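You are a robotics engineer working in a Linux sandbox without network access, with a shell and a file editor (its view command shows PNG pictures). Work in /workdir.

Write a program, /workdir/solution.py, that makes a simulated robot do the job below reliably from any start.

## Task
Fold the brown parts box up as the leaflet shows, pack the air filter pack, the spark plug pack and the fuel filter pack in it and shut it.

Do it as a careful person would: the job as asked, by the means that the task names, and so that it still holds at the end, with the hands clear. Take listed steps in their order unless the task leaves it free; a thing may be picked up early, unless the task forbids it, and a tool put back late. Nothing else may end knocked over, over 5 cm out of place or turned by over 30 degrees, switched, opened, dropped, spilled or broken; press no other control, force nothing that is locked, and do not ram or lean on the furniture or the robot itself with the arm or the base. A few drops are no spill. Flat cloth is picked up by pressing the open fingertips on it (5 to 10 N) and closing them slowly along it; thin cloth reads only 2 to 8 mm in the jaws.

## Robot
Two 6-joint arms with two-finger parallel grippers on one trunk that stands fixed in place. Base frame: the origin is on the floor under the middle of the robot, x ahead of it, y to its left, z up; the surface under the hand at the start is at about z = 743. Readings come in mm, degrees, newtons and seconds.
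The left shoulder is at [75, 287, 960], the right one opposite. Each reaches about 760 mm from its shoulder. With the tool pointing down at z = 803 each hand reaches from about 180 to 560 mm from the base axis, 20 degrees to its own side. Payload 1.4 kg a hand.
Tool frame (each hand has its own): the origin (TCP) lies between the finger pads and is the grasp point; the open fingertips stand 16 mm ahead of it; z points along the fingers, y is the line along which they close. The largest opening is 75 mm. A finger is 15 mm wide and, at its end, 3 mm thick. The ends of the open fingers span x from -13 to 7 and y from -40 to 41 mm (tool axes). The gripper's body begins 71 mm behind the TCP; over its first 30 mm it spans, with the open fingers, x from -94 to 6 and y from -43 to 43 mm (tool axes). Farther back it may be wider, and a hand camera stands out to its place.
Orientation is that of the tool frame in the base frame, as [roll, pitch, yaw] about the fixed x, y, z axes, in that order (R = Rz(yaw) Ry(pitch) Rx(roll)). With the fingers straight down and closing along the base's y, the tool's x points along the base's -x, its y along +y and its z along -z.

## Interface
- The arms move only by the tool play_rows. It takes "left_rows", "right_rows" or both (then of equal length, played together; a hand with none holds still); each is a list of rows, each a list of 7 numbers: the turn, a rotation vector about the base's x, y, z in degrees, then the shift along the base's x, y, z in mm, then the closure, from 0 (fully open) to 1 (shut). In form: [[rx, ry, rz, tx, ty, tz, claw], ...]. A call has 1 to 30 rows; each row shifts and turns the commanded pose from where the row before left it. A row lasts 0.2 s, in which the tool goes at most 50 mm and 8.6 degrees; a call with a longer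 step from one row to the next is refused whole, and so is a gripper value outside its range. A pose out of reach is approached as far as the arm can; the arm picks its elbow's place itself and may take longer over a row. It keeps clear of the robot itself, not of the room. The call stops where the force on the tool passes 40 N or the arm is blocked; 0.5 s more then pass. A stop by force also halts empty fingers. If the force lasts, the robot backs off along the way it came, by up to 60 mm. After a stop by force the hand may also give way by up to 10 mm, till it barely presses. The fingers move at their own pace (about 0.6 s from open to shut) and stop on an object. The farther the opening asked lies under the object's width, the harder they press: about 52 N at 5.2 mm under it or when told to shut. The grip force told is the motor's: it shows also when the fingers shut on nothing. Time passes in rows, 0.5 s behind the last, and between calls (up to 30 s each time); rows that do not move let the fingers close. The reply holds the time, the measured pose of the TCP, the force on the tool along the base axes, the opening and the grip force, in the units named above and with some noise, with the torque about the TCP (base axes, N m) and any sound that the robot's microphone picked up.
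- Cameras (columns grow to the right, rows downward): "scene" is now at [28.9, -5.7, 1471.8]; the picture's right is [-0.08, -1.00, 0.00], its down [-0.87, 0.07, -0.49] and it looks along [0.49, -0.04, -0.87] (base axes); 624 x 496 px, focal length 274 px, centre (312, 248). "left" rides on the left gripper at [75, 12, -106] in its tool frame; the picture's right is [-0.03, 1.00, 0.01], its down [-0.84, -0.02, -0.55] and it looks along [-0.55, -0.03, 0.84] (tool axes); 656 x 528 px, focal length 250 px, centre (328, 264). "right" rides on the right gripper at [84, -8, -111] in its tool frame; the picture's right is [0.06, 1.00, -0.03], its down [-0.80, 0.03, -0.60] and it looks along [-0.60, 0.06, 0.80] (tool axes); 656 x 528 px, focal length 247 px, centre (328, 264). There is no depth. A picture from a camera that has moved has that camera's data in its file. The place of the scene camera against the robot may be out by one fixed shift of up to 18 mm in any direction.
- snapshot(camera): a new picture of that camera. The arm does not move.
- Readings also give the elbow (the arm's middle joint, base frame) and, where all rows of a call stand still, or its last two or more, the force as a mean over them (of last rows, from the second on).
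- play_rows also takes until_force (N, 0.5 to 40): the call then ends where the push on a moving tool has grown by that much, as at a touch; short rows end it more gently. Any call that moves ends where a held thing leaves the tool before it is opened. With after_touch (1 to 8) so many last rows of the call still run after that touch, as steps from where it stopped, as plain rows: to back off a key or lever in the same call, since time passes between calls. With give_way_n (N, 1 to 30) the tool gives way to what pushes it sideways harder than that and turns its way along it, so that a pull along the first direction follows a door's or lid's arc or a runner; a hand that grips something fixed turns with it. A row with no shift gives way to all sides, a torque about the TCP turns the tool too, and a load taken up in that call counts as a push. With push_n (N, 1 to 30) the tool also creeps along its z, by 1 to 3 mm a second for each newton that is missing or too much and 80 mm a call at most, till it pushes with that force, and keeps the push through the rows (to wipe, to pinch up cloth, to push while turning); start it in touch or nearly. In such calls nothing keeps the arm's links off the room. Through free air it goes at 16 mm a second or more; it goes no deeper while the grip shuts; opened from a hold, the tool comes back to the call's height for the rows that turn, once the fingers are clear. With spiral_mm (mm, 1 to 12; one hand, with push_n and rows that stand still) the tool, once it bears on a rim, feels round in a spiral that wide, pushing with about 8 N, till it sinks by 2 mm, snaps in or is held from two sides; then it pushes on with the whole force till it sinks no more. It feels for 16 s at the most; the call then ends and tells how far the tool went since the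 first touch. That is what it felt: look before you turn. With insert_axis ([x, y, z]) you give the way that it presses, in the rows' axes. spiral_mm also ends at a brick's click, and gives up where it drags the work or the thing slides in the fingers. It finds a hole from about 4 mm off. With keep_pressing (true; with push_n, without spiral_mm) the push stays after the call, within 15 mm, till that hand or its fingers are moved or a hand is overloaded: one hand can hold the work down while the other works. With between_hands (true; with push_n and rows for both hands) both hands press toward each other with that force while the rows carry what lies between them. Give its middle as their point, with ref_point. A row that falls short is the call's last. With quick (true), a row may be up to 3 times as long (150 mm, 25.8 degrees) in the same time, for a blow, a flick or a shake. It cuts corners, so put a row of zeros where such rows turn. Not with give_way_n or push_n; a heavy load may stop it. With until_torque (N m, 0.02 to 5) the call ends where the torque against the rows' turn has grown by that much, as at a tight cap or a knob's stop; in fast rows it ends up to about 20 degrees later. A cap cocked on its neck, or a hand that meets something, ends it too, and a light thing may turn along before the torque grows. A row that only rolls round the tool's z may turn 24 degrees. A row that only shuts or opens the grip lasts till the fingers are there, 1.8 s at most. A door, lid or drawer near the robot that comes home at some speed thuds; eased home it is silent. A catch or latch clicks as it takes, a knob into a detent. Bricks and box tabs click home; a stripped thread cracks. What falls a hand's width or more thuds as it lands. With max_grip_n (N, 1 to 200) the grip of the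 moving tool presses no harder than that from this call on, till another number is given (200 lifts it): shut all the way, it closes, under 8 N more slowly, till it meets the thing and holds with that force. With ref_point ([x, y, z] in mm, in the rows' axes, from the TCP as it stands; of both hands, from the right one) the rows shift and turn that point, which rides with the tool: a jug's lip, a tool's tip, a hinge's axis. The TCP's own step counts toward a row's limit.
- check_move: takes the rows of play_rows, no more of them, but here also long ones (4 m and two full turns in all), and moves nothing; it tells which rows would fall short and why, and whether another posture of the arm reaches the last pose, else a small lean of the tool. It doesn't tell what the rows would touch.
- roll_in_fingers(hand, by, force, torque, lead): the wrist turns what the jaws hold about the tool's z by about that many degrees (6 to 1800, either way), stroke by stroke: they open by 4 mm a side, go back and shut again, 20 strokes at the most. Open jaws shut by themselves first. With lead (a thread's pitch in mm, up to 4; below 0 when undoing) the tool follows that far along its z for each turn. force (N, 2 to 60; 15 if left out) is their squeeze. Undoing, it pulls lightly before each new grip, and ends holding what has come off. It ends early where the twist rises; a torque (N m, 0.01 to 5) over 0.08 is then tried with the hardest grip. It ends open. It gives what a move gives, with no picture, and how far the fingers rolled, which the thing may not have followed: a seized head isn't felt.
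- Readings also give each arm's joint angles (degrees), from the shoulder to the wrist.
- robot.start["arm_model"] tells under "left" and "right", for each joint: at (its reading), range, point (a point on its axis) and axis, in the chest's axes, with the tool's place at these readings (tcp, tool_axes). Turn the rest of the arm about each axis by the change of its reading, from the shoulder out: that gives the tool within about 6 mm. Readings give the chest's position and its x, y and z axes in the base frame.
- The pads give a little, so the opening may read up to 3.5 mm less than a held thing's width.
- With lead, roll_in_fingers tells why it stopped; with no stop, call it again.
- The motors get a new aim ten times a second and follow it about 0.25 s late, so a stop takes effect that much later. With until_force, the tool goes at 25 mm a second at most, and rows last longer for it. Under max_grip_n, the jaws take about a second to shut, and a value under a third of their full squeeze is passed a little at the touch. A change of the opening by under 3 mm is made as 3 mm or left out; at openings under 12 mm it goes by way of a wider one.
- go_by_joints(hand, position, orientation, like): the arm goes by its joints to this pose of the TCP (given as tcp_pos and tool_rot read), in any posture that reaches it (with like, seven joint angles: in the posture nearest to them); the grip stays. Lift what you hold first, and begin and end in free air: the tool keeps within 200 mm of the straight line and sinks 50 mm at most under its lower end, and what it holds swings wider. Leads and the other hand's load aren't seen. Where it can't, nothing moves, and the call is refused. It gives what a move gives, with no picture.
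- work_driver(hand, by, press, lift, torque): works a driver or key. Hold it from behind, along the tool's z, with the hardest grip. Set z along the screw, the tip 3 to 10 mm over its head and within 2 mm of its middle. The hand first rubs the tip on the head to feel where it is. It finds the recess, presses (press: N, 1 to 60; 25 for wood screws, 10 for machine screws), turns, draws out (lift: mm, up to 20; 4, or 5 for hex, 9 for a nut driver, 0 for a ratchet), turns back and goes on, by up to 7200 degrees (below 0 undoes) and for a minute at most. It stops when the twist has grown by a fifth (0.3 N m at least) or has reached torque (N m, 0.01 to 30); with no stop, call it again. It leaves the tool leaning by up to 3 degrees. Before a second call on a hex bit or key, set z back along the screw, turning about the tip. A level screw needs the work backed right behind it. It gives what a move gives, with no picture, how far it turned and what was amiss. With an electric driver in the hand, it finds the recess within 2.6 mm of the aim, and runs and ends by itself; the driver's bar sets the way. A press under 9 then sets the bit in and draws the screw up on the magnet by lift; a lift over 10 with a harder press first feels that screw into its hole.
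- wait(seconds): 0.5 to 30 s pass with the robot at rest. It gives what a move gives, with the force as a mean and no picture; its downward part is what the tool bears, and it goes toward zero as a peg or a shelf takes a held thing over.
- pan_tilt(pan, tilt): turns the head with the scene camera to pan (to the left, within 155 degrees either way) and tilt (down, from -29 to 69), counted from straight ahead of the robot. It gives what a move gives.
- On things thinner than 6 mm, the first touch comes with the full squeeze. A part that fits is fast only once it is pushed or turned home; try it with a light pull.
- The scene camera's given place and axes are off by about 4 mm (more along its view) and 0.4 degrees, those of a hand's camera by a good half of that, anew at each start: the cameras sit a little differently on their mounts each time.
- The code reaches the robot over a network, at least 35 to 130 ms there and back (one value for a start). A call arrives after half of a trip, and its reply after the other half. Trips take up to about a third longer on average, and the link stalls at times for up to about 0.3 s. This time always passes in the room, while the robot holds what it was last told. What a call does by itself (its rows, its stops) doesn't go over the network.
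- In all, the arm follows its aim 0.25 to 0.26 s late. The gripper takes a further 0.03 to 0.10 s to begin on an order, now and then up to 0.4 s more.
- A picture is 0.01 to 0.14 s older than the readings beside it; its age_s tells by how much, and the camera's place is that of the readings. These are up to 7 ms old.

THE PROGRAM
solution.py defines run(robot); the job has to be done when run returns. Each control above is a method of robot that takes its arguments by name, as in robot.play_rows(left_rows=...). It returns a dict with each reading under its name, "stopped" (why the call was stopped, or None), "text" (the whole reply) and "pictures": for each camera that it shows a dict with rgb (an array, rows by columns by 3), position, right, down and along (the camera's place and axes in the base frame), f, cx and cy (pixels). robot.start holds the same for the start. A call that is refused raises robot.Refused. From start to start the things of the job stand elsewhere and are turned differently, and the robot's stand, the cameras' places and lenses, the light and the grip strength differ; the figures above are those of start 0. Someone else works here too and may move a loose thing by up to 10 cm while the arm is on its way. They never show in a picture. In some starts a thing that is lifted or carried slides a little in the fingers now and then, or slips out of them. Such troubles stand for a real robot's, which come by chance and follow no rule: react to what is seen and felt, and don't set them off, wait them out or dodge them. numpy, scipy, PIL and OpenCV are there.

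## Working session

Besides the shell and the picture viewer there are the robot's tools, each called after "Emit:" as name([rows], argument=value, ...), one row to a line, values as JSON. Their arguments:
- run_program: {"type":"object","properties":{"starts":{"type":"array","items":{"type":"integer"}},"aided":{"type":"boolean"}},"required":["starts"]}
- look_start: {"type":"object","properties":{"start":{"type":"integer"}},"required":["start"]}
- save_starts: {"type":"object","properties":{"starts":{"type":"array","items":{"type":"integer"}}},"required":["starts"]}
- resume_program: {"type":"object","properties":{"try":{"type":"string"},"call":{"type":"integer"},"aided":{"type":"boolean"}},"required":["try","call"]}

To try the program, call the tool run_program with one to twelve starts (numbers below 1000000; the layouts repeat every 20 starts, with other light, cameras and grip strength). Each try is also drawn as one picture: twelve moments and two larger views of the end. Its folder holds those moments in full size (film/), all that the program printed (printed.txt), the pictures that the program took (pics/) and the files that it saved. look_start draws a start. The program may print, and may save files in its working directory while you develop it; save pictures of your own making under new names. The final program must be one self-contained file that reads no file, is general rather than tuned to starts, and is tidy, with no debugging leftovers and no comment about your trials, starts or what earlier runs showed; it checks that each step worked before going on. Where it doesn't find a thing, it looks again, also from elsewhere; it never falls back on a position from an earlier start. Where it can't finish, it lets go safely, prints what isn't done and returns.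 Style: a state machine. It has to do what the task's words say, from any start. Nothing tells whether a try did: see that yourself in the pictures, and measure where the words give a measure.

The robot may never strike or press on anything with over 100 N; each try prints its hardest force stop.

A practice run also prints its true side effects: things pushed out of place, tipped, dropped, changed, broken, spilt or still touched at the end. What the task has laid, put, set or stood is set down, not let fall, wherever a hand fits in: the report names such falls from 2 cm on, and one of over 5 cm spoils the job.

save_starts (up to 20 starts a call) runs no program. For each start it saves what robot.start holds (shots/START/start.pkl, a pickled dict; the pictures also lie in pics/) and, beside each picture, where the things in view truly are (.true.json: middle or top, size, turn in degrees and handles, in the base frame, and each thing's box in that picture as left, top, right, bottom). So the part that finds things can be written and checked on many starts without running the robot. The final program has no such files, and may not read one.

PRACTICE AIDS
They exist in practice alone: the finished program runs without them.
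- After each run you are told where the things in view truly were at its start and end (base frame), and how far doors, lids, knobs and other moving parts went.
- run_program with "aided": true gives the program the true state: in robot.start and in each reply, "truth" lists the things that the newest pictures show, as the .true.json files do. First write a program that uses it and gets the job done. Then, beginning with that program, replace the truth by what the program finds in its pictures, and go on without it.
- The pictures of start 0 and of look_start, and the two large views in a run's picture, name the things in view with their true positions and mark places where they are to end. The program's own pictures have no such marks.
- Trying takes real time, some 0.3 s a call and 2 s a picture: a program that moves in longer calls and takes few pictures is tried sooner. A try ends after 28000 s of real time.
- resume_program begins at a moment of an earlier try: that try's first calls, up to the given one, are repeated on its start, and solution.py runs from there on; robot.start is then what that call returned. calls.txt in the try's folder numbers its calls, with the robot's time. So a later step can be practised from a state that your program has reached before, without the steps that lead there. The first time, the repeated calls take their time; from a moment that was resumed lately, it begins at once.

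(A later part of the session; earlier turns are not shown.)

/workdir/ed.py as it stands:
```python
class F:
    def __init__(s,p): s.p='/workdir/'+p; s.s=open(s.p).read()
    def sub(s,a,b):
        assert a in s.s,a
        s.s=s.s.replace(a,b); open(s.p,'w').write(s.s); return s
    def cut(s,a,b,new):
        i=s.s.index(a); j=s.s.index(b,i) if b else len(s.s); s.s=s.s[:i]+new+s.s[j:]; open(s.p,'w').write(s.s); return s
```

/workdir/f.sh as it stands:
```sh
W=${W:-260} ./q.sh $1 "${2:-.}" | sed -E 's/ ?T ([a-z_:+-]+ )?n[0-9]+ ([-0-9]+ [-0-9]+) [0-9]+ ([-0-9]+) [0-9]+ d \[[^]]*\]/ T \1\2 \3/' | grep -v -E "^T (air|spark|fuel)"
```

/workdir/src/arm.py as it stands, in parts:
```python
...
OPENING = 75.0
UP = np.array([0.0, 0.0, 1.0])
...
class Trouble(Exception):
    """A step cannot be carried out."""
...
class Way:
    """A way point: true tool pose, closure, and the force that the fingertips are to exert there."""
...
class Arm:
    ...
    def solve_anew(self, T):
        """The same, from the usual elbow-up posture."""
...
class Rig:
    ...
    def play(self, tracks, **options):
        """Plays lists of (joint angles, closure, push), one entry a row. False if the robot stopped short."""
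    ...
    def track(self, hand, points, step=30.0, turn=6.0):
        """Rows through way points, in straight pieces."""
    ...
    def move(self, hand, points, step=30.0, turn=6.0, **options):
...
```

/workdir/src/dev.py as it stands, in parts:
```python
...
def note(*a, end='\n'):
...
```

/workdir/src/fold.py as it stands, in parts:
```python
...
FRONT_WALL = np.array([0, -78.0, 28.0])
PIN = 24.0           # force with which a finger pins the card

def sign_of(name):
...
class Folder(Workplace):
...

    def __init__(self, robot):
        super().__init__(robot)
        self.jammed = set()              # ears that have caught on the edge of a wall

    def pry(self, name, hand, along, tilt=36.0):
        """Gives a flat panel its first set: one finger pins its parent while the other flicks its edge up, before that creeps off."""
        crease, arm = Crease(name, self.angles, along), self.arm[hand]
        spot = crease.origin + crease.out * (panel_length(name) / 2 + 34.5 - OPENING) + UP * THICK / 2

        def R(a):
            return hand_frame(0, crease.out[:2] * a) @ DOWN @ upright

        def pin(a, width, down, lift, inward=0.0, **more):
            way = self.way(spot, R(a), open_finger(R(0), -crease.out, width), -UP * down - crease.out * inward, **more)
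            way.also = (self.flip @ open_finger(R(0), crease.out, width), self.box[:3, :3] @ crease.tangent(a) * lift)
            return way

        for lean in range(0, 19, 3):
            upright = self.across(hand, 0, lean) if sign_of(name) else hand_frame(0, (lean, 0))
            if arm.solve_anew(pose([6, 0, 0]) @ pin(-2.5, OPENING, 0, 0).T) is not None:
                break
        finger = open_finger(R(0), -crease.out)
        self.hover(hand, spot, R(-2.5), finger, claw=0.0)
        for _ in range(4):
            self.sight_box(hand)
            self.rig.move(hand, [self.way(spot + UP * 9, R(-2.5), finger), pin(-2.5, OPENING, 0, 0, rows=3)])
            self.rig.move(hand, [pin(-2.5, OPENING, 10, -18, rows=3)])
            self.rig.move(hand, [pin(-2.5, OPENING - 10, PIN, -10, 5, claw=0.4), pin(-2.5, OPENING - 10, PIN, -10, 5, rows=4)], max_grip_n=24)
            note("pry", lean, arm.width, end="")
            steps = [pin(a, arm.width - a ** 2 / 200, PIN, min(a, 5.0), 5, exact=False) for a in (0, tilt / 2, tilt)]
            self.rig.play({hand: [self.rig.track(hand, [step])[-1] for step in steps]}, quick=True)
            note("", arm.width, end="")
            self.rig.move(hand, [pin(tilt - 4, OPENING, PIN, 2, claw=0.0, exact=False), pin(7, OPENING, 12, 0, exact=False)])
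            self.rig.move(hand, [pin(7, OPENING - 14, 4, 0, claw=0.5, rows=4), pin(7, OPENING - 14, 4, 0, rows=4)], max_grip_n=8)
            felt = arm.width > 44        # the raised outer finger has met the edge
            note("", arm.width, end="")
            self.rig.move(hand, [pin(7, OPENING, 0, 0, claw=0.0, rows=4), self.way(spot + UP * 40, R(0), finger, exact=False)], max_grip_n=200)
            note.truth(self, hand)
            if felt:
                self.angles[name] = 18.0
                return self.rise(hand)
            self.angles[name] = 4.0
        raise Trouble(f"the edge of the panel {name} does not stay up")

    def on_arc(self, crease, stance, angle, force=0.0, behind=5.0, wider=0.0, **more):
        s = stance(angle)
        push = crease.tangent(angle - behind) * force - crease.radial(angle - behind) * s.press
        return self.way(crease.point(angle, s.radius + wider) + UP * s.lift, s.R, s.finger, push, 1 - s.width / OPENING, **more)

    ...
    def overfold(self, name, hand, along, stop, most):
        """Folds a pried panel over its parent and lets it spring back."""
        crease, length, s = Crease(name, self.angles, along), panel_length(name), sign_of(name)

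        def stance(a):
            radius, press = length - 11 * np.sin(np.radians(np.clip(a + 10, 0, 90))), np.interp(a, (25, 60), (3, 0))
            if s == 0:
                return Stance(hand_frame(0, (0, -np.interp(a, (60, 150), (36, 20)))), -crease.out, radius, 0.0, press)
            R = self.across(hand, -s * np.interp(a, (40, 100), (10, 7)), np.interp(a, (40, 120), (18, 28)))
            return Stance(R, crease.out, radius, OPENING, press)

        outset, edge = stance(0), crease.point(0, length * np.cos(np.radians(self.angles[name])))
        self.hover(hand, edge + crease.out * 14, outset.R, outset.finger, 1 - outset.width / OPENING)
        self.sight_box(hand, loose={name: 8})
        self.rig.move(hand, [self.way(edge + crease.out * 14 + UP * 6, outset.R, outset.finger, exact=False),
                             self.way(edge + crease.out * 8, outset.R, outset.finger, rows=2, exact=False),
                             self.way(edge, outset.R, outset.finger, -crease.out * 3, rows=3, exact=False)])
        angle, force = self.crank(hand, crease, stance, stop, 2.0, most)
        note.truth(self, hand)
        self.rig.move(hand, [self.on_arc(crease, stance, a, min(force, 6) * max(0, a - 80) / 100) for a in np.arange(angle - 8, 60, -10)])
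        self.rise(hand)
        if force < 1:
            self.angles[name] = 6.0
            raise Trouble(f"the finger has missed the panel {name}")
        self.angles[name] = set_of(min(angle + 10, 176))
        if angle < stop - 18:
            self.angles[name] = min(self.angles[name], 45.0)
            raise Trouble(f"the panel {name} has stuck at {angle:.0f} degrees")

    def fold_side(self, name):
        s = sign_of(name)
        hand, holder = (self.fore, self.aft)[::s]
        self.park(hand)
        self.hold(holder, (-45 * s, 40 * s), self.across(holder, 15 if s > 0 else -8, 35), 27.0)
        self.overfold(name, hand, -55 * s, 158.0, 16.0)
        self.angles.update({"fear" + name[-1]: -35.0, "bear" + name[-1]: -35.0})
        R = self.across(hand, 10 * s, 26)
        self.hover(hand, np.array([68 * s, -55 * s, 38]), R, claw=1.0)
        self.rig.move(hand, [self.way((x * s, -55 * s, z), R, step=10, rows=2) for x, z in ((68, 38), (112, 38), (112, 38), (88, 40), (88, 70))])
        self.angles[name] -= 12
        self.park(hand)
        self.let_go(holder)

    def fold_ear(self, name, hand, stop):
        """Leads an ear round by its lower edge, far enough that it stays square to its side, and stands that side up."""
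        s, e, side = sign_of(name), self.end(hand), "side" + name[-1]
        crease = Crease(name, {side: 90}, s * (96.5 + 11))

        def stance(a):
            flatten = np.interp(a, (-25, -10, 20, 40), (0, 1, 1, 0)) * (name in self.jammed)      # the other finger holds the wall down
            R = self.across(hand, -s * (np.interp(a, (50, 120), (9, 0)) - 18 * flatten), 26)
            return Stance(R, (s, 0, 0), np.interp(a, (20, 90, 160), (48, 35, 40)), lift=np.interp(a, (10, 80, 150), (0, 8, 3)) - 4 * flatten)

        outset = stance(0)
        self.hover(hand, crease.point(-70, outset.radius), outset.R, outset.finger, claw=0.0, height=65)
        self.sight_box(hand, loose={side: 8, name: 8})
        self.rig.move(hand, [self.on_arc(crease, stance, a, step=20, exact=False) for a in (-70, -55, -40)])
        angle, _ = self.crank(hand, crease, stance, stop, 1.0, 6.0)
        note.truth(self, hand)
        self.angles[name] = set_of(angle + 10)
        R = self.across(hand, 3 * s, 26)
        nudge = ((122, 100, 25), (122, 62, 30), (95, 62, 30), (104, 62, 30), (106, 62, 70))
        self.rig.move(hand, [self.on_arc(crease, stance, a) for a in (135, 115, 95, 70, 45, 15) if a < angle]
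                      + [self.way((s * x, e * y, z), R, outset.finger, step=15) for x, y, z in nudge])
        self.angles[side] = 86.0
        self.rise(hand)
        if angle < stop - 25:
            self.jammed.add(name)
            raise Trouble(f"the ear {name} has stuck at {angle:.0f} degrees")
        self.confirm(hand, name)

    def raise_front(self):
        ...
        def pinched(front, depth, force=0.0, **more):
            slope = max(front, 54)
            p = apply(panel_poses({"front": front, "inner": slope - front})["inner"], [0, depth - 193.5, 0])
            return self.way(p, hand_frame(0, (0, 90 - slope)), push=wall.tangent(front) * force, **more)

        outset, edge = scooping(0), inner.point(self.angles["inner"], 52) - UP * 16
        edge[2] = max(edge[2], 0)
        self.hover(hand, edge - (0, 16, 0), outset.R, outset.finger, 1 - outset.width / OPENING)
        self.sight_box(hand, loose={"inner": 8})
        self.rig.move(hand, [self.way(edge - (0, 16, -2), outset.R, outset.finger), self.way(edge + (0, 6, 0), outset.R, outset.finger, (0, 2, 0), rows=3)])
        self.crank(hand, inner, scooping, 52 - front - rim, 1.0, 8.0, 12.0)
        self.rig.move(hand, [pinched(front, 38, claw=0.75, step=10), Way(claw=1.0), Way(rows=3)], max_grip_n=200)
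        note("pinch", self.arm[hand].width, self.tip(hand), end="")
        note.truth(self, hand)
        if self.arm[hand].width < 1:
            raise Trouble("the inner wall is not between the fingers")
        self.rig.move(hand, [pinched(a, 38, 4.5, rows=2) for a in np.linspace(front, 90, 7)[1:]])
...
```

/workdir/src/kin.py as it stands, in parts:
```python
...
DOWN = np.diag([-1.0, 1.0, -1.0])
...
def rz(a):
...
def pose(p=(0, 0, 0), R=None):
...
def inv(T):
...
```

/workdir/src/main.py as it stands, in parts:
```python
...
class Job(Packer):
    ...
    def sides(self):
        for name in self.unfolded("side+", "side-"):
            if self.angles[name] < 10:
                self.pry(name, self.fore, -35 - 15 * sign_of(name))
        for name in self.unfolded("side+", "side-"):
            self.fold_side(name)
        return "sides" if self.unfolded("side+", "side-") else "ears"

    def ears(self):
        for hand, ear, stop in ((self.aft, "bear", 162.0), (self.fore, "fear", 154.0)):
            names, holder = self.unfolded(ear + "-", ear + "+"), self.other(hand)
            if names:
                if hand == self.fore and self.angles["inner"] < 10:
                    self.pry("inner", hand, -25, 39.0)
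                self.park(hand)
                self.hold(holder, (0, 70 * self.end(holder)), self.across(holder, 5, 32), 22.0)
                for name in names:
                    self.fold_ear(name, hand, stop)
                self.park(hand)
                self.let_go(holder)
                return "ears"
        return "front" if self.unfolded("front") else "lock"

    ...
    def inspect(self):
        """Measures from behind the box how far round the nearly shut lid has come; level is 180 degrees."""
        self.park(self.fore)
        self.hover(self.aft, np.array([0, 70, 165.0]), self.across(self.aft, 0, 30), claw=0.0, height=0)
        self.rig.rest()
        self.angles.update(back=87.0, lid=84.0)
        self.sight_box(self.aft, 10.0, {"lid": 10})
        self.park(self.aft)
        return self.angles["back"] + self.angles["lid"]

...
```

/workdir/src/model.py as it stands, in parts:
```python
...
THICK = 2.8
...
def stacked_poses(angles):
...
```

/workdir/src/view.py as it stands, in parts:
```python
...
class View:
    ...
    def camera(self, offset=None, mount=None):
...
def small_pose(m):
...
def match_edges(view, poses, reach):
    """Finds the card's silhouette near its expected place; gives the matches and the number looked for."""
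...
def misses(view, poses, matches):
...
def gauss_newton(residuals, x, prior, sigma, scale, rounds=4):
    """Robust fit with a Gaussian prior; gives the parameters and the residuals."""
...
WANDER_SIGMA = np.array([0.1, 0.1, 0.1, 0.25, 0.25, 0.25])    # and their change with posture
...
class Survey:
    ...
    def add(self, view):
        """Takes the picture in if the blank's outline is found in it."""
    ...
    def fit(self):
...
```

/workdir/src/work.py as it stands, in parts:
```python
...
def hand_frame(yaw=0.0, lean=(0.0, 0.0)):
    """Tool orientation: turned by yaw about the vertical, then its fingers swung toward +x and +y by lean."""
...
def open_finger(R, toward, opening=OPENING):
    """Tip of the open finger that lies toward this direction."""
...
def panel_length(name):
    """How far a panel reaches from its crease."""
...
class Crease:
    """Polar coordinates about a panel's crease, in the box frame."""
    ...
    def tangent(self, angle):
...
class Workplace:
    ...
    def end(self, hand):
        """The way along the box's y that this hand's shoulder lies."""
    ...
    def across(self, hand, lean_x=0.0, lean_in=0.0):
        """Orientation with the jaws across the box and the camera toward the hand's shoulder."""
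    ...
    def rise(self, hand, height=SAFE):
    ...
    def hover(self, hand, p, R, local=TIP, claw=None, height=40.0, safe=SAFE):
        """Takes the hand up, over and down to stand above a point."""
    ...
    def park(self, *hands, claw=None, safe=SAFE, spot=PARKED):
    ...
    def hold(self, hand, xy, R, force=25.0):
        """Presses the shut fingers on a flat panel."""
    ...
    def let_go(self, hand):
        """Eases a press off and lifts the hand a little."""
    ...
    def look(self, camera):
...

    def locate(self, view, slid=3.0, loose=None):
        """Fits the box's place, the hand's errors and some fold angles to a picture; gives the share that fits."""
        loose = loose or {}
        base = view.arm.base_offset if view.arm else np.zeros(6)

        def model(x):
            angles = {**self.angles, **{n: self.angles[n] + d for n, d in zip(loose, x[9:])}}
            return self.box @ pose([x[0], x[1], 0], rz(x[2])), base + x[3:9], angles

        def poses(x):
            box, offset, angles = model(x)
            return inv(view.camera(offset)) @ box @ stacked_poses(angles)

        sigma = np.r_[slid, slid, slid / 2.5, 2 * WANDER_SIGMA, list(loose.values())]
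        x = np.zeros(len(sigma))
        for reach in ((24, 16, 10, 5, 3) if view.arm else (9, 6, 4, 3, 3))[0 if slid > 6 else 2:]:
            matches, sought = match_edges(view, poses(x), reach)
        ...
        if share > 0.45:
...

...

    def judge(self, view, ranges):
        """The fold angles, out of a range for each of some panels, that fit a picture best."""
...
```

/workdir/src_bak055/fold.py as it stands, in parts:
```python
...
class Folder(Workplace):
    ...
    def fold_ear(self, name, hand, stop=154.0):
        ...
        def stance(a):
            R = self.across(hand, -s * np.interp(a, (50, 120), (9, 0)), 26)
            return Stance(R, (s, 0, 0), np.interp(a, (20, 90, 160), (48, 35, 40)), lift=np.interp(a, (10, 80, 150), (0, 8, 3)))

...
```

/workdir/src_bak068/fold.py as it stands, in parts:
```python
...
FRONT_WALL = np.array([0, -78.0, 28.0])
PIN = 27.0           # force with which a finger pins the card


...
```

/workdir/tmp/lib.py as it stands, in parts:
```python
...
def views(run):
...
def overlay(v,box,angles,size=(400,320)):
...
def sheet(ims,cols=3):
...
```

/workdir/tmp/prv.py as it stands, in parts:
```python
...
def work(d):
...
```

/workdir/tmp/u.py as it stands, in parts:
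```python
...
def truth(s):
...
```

```bash
cd /workdir && python3 - <<'E'
from ed import F
F('src/fold.py').cut('    def pry(self','    def on_arc','''    def pry(self, name, hand, along, tilt=36.0):
        """Gives a flat panel its first set: one finger pins its parent while the other lifts its edge, briskly, before that creeps off."""
        crease, arm = Crease(name, self.angles, along), self.arm[hand]
        spot = crease.origin + crease.out * (panel_length(name) / 2 + 34.5 - OPENING) + UP * THICK / 2

        def R(a):
            return hand_frame(0, crease.out[:2] * a) @ DOWN @ upright

        def pin(a, width, down, lift, **more):
            way = self.way(spot, R(a), open_finger(R(0), -crease.out, width), -UP * down, **more)
            way.also = (self.flip @ open_finger(R(0), crease.out, width), self.box[:3, :3] @ crease.tangent(a) * lift)
            return way

        for lean in range(0, 19, 3):
            upright = self.across(hand, 0, lean) if sign_of(name) else hand_frame(0, (lean, 0))
            if arm.solve_anew(pose([6, 0, 0]) @ pin(-2.5, OPENING, 0, 0).T) is not None:
                break
        finger = open_finger(R(0), -crease.out)
        self.hover(hand, spot, R(0), finger, claw=0.0)
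        self.sight_box(hand)
        for rows, outer, grip in ((5, 6, 20), (5, 6, 20), (3, 10, 24), (5, 10, 20), (2, 10, 24), (5, 6, 20)):
            self.rig.move(hand, [self.way(spot + UP * 9, R(-2.5), finger), pin(-2.5, OPENING, 0, 0, rows=3)])
            self.rig.move(hand, [pin(-2.5, OPENING, PIN - 2 - outer, -4 - outer, rows=3)])
            self.rig.move(hand, [pin(-2.5, OPENING - 10, PIN + 6 - outer, -outer, claw=0.4, rows=n) for n in (1, 6)], max_grip_n=grip)
            note("pry", lean, arm.width, end="")
            steps = [pin(a, arm.width - a ** 2 / 200, PIN, min(a, 5.0), exact=False) for a in np.linspace(0, tilt, rows + 1)]
            self.rig.play({hand: [self.rig.track(hand, [step])[-1] for step in steps]}, quick=rows < 5)
            note("", arm.width, end="")
            self.rig.move(hand, [pin(tilt - 4, OPENING, PIN - 5, 2, claw=0.0, exact=False), pin(5, OPENING, 10, 0, exact=False), pin(5, OPENING, 0, 0),
                                 self.way(spot + UP * 40, R(0), finger, exact=False), Way(rows=1)], max_grip_n=200)
            self.sight_panel(hand, name)
            note(" saw", round(self.angles[name]), end=" ")
            note.truth(self, hand)
            if self.angles[name] >= PRIED:
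                return self.rise(hand)
        raise Trouble(f"the edge of the panel {name} does not stay up")

''').sub("PIN = 24.0           # force with which a finger pins the card","PIN = 27.0           # force with which a finger pins the card\nPRIED = 10.0         # angle from which a fingertip fits under a panel").cut('''    def __init__(self, robot):
        super().__init__(robot)
        self.jammed''','    def pry','').sub('''        self.sight_box(hand, loose={name: 8})
        self.rig.move(hand, [self.way(edge + crease.out * 14''','''        self.sight_panel(hand, name)
        self.rig.move(hand, [self.way(edge + crease.out * 14''').cut('    def fold_side','    def fold_ear','''    def fold_side(self, name):
        s = sign_of(name)
        hand, holder = (self.fore, self.aft)[::s]
        self.park(hand)
        self.hold(holder, (-45 * s, 40 * s), self.across(holder, 15 if s > 0 else -8, 35), PIN)
        self.overfold(name, hand, -55 * s, 158.0 if s > 0 else 148.0, 16.0)
        self.angles.update({"fear" + name[-1]: -12.0, "bear" + name[-1]: -12.0})
        self.spread(name, hand, 112)
        self.park(hand)
        self.let_go(holder)

    def spread(self, side, hand, reach):
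        """Leans a side outward a little, so that its ears swing clear of the floor."""
        s, y = sign_of(side), 55 * self.end(hand)
        R = self.across(hand, 10 * s, 26)
        self.hover(hand, np.array([68 * s, y, 38]), R, claw=1.0)
        self.rig.move(hand, [self.way((x * s, y, z), R, step=10, rows=2) for x, z in ((68, 38), (reach, 150 - reach), (reach, 150 - reach), (88, 40), (88, 70))])
        self.angles[side] = 73.0

''').sub('''            flatten = np.interp(a, (-25, -10, 20, 40), (0, 1, 1, 0)) * (name in self.jammed)      # the other finger holds the wall down
            R = self.across(hand, -s * (np.interp(a, (50, 120), (9, 0)) - 18 * flatten), 26)
''','''            R = self.across(hand, -s * np.interp(a, (50, 120), (9, 0)), 26)
''').sub(" - 4 * flatten)",")").sub("            self.jammed.add(name)\n","            self.spread(side, hand, 118)\n").sub('''        self.sight_box(hand, loose={"inner": 8})''','''        self.sight_panel(hand, "inner")''')
F('src/work.py').cut('    def locate','    def judge','''    def fit(self, view, slid, loose, guess):
        """Fits the box's place, the hand's errors and the loose fold angles to a picture; gives the share that fits, and these."""
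        base, start = view.arm.base_offset if view.arm else np.zeros(6), {**self.angles, **guess}

        def model(x):
            angles = {**start, **{n: start[n] + d for n, d in zip(loose, x[9:])}}
            return self.box @ pose([x[0], x[1], 0], rz(x[2])), base + x[3:9], angles

        def poses(x):
            box, offset, angles = model(x)
            return inv(view.camera(offset)) @ box @ stacked_poses(angles)

        sigma = np.r_[slid, slid, slid / 2.5, 2 * WANDER_SIGMA, [8.0] * len(loose)]
        x = np.zeros(len(sigma))
        for reach in ((24, 16, 10, 5, 3) if view.arm else (9, 6, 4, 3, 3))[0 if slid > 4 else 2:]:
            matches, sought = match_edges(view, poses(x), reach)
            x, e = gauss_newton(lambda x: misses(view, poses(x), matches), x, 0, sigma, max(0.6, reach / 5))
        return (np.abs(e) < 1.2).sum() / max(sought, 40), *model(x)

    def locate(self, view, slid=3.0, loose=(), guesses=({},)):
        """Takes over the best fit from some first guesses, if it is good; gives its share."""
        share, box, offset, angles = max((self.fit(view, slid, loose, guess) for guess in guesses), key=lambda fit: fit[0])
        note("locate", view.name, round(share, 2), (inv(self.box) @ box)[:2, 3], {n: round(angles[n]) for n in loose})
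        if share > 0.45:
            self.box, self.angles = box, angles
            if view.arm:
                view.arm.offset = offset
        return share

    def sight_box(self, hand, slid=3.0, loose=(), guesses=({},)):
        """Makes sure of the box's place just before a hand works on it."""
        view, unsure = self.look(hand), [name for name, angle in self.angles.items() if 0 < angle < 45 or name in loose]
        share = self.locate(view, slid, loose, guesses)
        if share < 0.55 and max(share, self.locate(view, 8.0, unsure, guesses)) < 0.35:
            raise Trouble("the box is not where it was")

    def sight_panel(self, hand, name):
        """The same, together with the angle of a panel that may or may not have stayed up."""
        self.sight_box(hand, 5.0, [name], [{name: 2.0}, {name: max(20.0, self.angles[name])}])

''')
F('src/fold.py').sub("loose={side: 8, name: 8}","loose=(side, name)")
F('src/main.py').sub('''        self.angles.update(back=87.0, lid=84.0)
        self.sight_box(self.aft, 10.0, {"lid": 10})''','''        self.sight_box(self.aft, 10.0, ["lid"], [{"back": 87.0, "lid": lid} for lid in (68.0, 80.0, 91.0)])''').sub("] < 10:\n                self.pry","] < PRIED:\n                self.pry").sub('''"inner"] < 10:''','''"inner"] < PRIED:''')
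E
grep -n "< 10\|loose" src/main.py src/fold.py
./f.sh 075_start30 | awk '/== shut/{f=1} f' | cut -c1-150; ./f.sh 075_start31 | grep -B7 -A12 "Trouble pack" | cut -c1-150; ./f.sh 075_start37 | grep -B12 -A22 "Trouble front" | cut -c1-170
```

```text
src/main.py:42:                self.seek(self.loose_packs())
src/main.py:114:    def loose_packs(self):
src/main.py:118:        for name in self.loose_packs():
src/main.py:137:        if self.angles["back"] < 10:
src/fold.py:142:        self.sight_box(hand, loose=(side, name))
== shut call 724 t 1028.2
 T 396 -64 -3 back=90 lid=53 bear+=90
 lag [-1.8 14.3 5.2]
 T 396 -60 -4 back=85 lid=73 flap=111
 lag [1.6 3.3 -1.4]
 T 396 -59 -4 lid=82
 T 395 -74 -5 flap=93
 T swing_lid 395 -74 -5
 judge scene {'back': 88, 'lid': 80}
 locate scene 0.7 407 [-1.4 -11.4 -2.7] {}
 T end 395 -74 -5
== press call 757 t 1070.3
 locate left 0.87 268 [1.7 1.2 1 ] {'lid': -2.0}
 T inspect 395 -74 -5
 locate right 0.63 239 [-2.6 5.6 -0.4] {}
 press [1.2 -60 53 ]
 T press_down:right 395 -74 -5 back=88 lid=95 flap=85
 locate left 0.81 348 [3 -14.7 0.1] {'lid': 6.0}
 T inspect 395 -74 -5
 T end 395 -74 -5
FINAL done inner=87 rim=92 front=90 side-=90 bear-=90 fear-=90 fear+=90 wing-=102 back=88 side+=90 lid=95 flap=85 bear+=89 wing+=90
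== pack call 575 t 805.4
 seek air [392.2 -377.4] [96.1 56.8 22 ] 0.8 6
 sight air [390.1 -381.5] [4.6 0.6] [97 57.4 22 ] 0.4
 pick right (180, 0, 0)
 width 59.1 57.35444916877276
 lack 4.1 59.1
 sight air [406 8.3] [71.4 2 ] [98 58.2 22.1] 0.7
!! Trouble pack 595 the air is not seen to lie in its place in the box box_pack
 T clear 397 -56 -2
 blank [410 -57 742.2 -2 ] 0.7402475
 locate scene 0.54 357 [-12.7 2 -3 ] {}
== pack call 602 t 843.9
 seek air [410 6.3] [97.2 57.1 22 ] 0.9 5
 sight air [409.3 7.4] [1.3 0.1] [99.4 59.3 22.2] 0.7
 pick left (180, 10, 0)
 width 59.5 59.2792858442068
 lack 1.1 59.5
 sight air [394.4 -58.1] [21.7 10 ] [101.7 59.8 22.4] 1.2
 seek spark [381.8 -453.1] [86.3 25.9 23.9] 1.4 4
 sight spark [377.3 -456.5] [5.6 0.2] [85.7 25.9 24 ] 0.4
 T fold_ear:fear+ 412 -51 1 side+=85 fear+=87
 T end 412 -51 1
== ears call 472 t 685.5
 T end 412 -51 1
== front call 473 t 685.5
 locate right 0.7 122 [1 -1 -0.6] {}
 pry 0 64.2 # 480 stopped in row 3 (right hand): the force on the tool passed its limit at 40 N (the readings are from after the stop); 
 46.0 47.4 T 412 -30 1 inner=13
 hold left [-6.1 5.5 -9.1] [-4.5 3.4 25.8]
 locate right 0.65 184 [0.3 5.7 -0.1] {'inner': 2.0}
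 20/1/-7 32/0/-4 40/0/-2 48/0/-3 55/0/-2
 pinch 0.0 [1.1 -149.8 13.1] T 412 -30 1 inner=11
!! Trouble front 501 the inner wall is not between the fingers raise_front
 T clear 411 -30 1
 blank [419 -39 748.1 0 ] 0.71528625
 locate scene 0.64 321 [-5.3 -0.4 -0.6] {}
 judge scene {'front': 0, 'rim': 0, 'inner': 0}
 seek air [382.9 -395.1] [95.3 56.6 21.9] 1.3 4
 seek spark [461.5 -423.3] [85.8 25.9 23.9] 1.9 17
 seek fuel [392.4 374.4] [65.7 31.8 24.4] 1.9 8
== clear call 514 t 745.7
 T end 411 -30 1
== place call 515 t 745.7
 blank [416 -39 748.1 0 ] 0.76660436
 locate scene 0.83 326 [-1.8 -0.9 -0.4] {}
 off 49 0
 slide 1.0 [(0, 220), (0, -10)]
 hold left [-0.2 2.3 -2.6] [-2.1 1.4 14.5]
 hold right [-0.1 1 1.2] [-0.2 0 13.4]
 slid [-19.5 -45.2] [-17.8 -45.2] [-4.9 -7.2] [-3.6 -8.2] [-1.8 3.1] [-0.3 1.6] [2.9 7.3 18 ] [2.5 6.4 15.9]
 T end 404 -64 1
== place call 531 t 772.0
 blank [407 -75 748.1 0 ] 0.74534094
 locate scene 0.77 326 [-1 0.7 0.3] {}
 off 14 0
```

```bash
cd /workdir/tmp && cat > insp.py <<'E'
from lib import *
ims=[]
def fit(v,box,angles,name,a0,reaches,sa=8):
    x=np.zeros(7); T=inv(v.camera())@box
    f=lambda x:T@small_pose(x[:6])@stacked_poses({**angles,name:a0+x[6]})
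    for reach in reaches:
        m,n=match_edges(v,f(x),reach); x,e=gauss_newton(lambda x:misses(v,f(x),m),x,0,np.array([10,10,1.5,.3,.3,4,sa]),max(.6,reach/5))
    return (abs(e)<1.2).sum()/max(n,40),a0+x[6],box@small_pose(x[:6]),x[:3]
for run in sys.argv[1:]:
    V=[v for v in views(run) if v.arm and v.r['angles']['lid']>60 and v.r['hands'][v.name][0][2,3]>890 and v.r['n']>500][-2:]
    for v in V:
        r=v.r; res=[fit(v,r['box'],{**r['angles'],'back':87},'lid',a,(24,16,10,5,3)) for a in (68,80,91)]
        print(run,r['n'],r['true']['lid'],[(round(s,2),round(a),x.round()) for s,a,b,x in res])
        s,a,b,x=max(res,key=lambda t:t[0]); ims.append(overlay(v,b,{**r['angles'],'back':87,'lid':a},(560,450)))
sheet(ims,2)
E
python3 insp.py 075_start30
```

```text
075_start30 761 81.7 [(np.float64(0.88), 81, array([ 4., -4.,  3.])), (np.float64(0.88), 81, array([ 5., -4.,  3.])), (np.float64(0.88), 81, array([ 4., -4.,  3.]))]
075_start30 775 94.7 [(np.float64(0.68), 91, array([ 2., -7., -5.])), (np.float64(0.6), 92, array([ 3., -7., -3.])), (np.float64(0.67), 91, array([ 2., -7., -5.]))]
```

View /workdir/tmp/a.png

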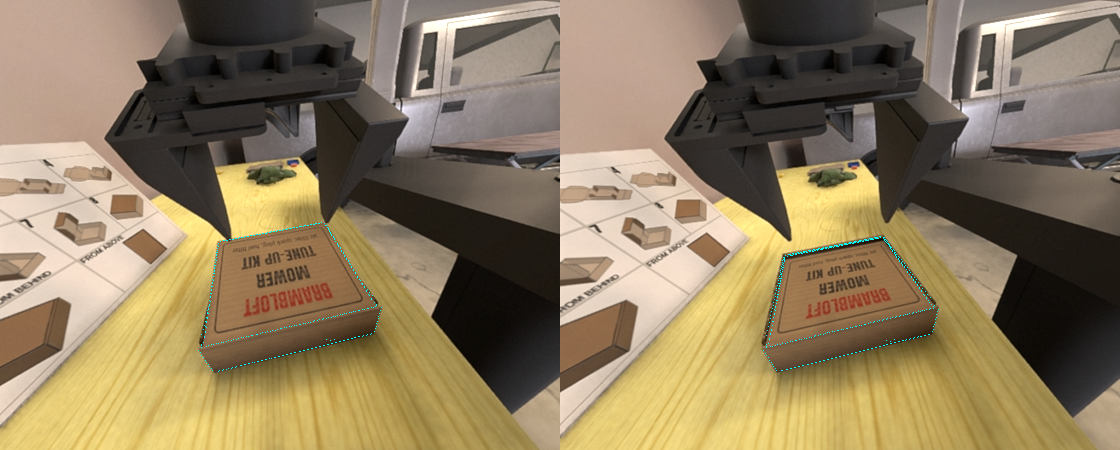

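```bash
cd /workdir; python3 build.py final && python3 dry.py 390 -85 0 | tail -3 | cut -c1-400; python3 build.py
```

```text
['sides:1819>pry:1324', 'ears:1829>pry:1324', 'front:1845>pry:1324', 'wings:1889>pry:1324', 'wings:1889>pry:1324', 'press:1916']
```

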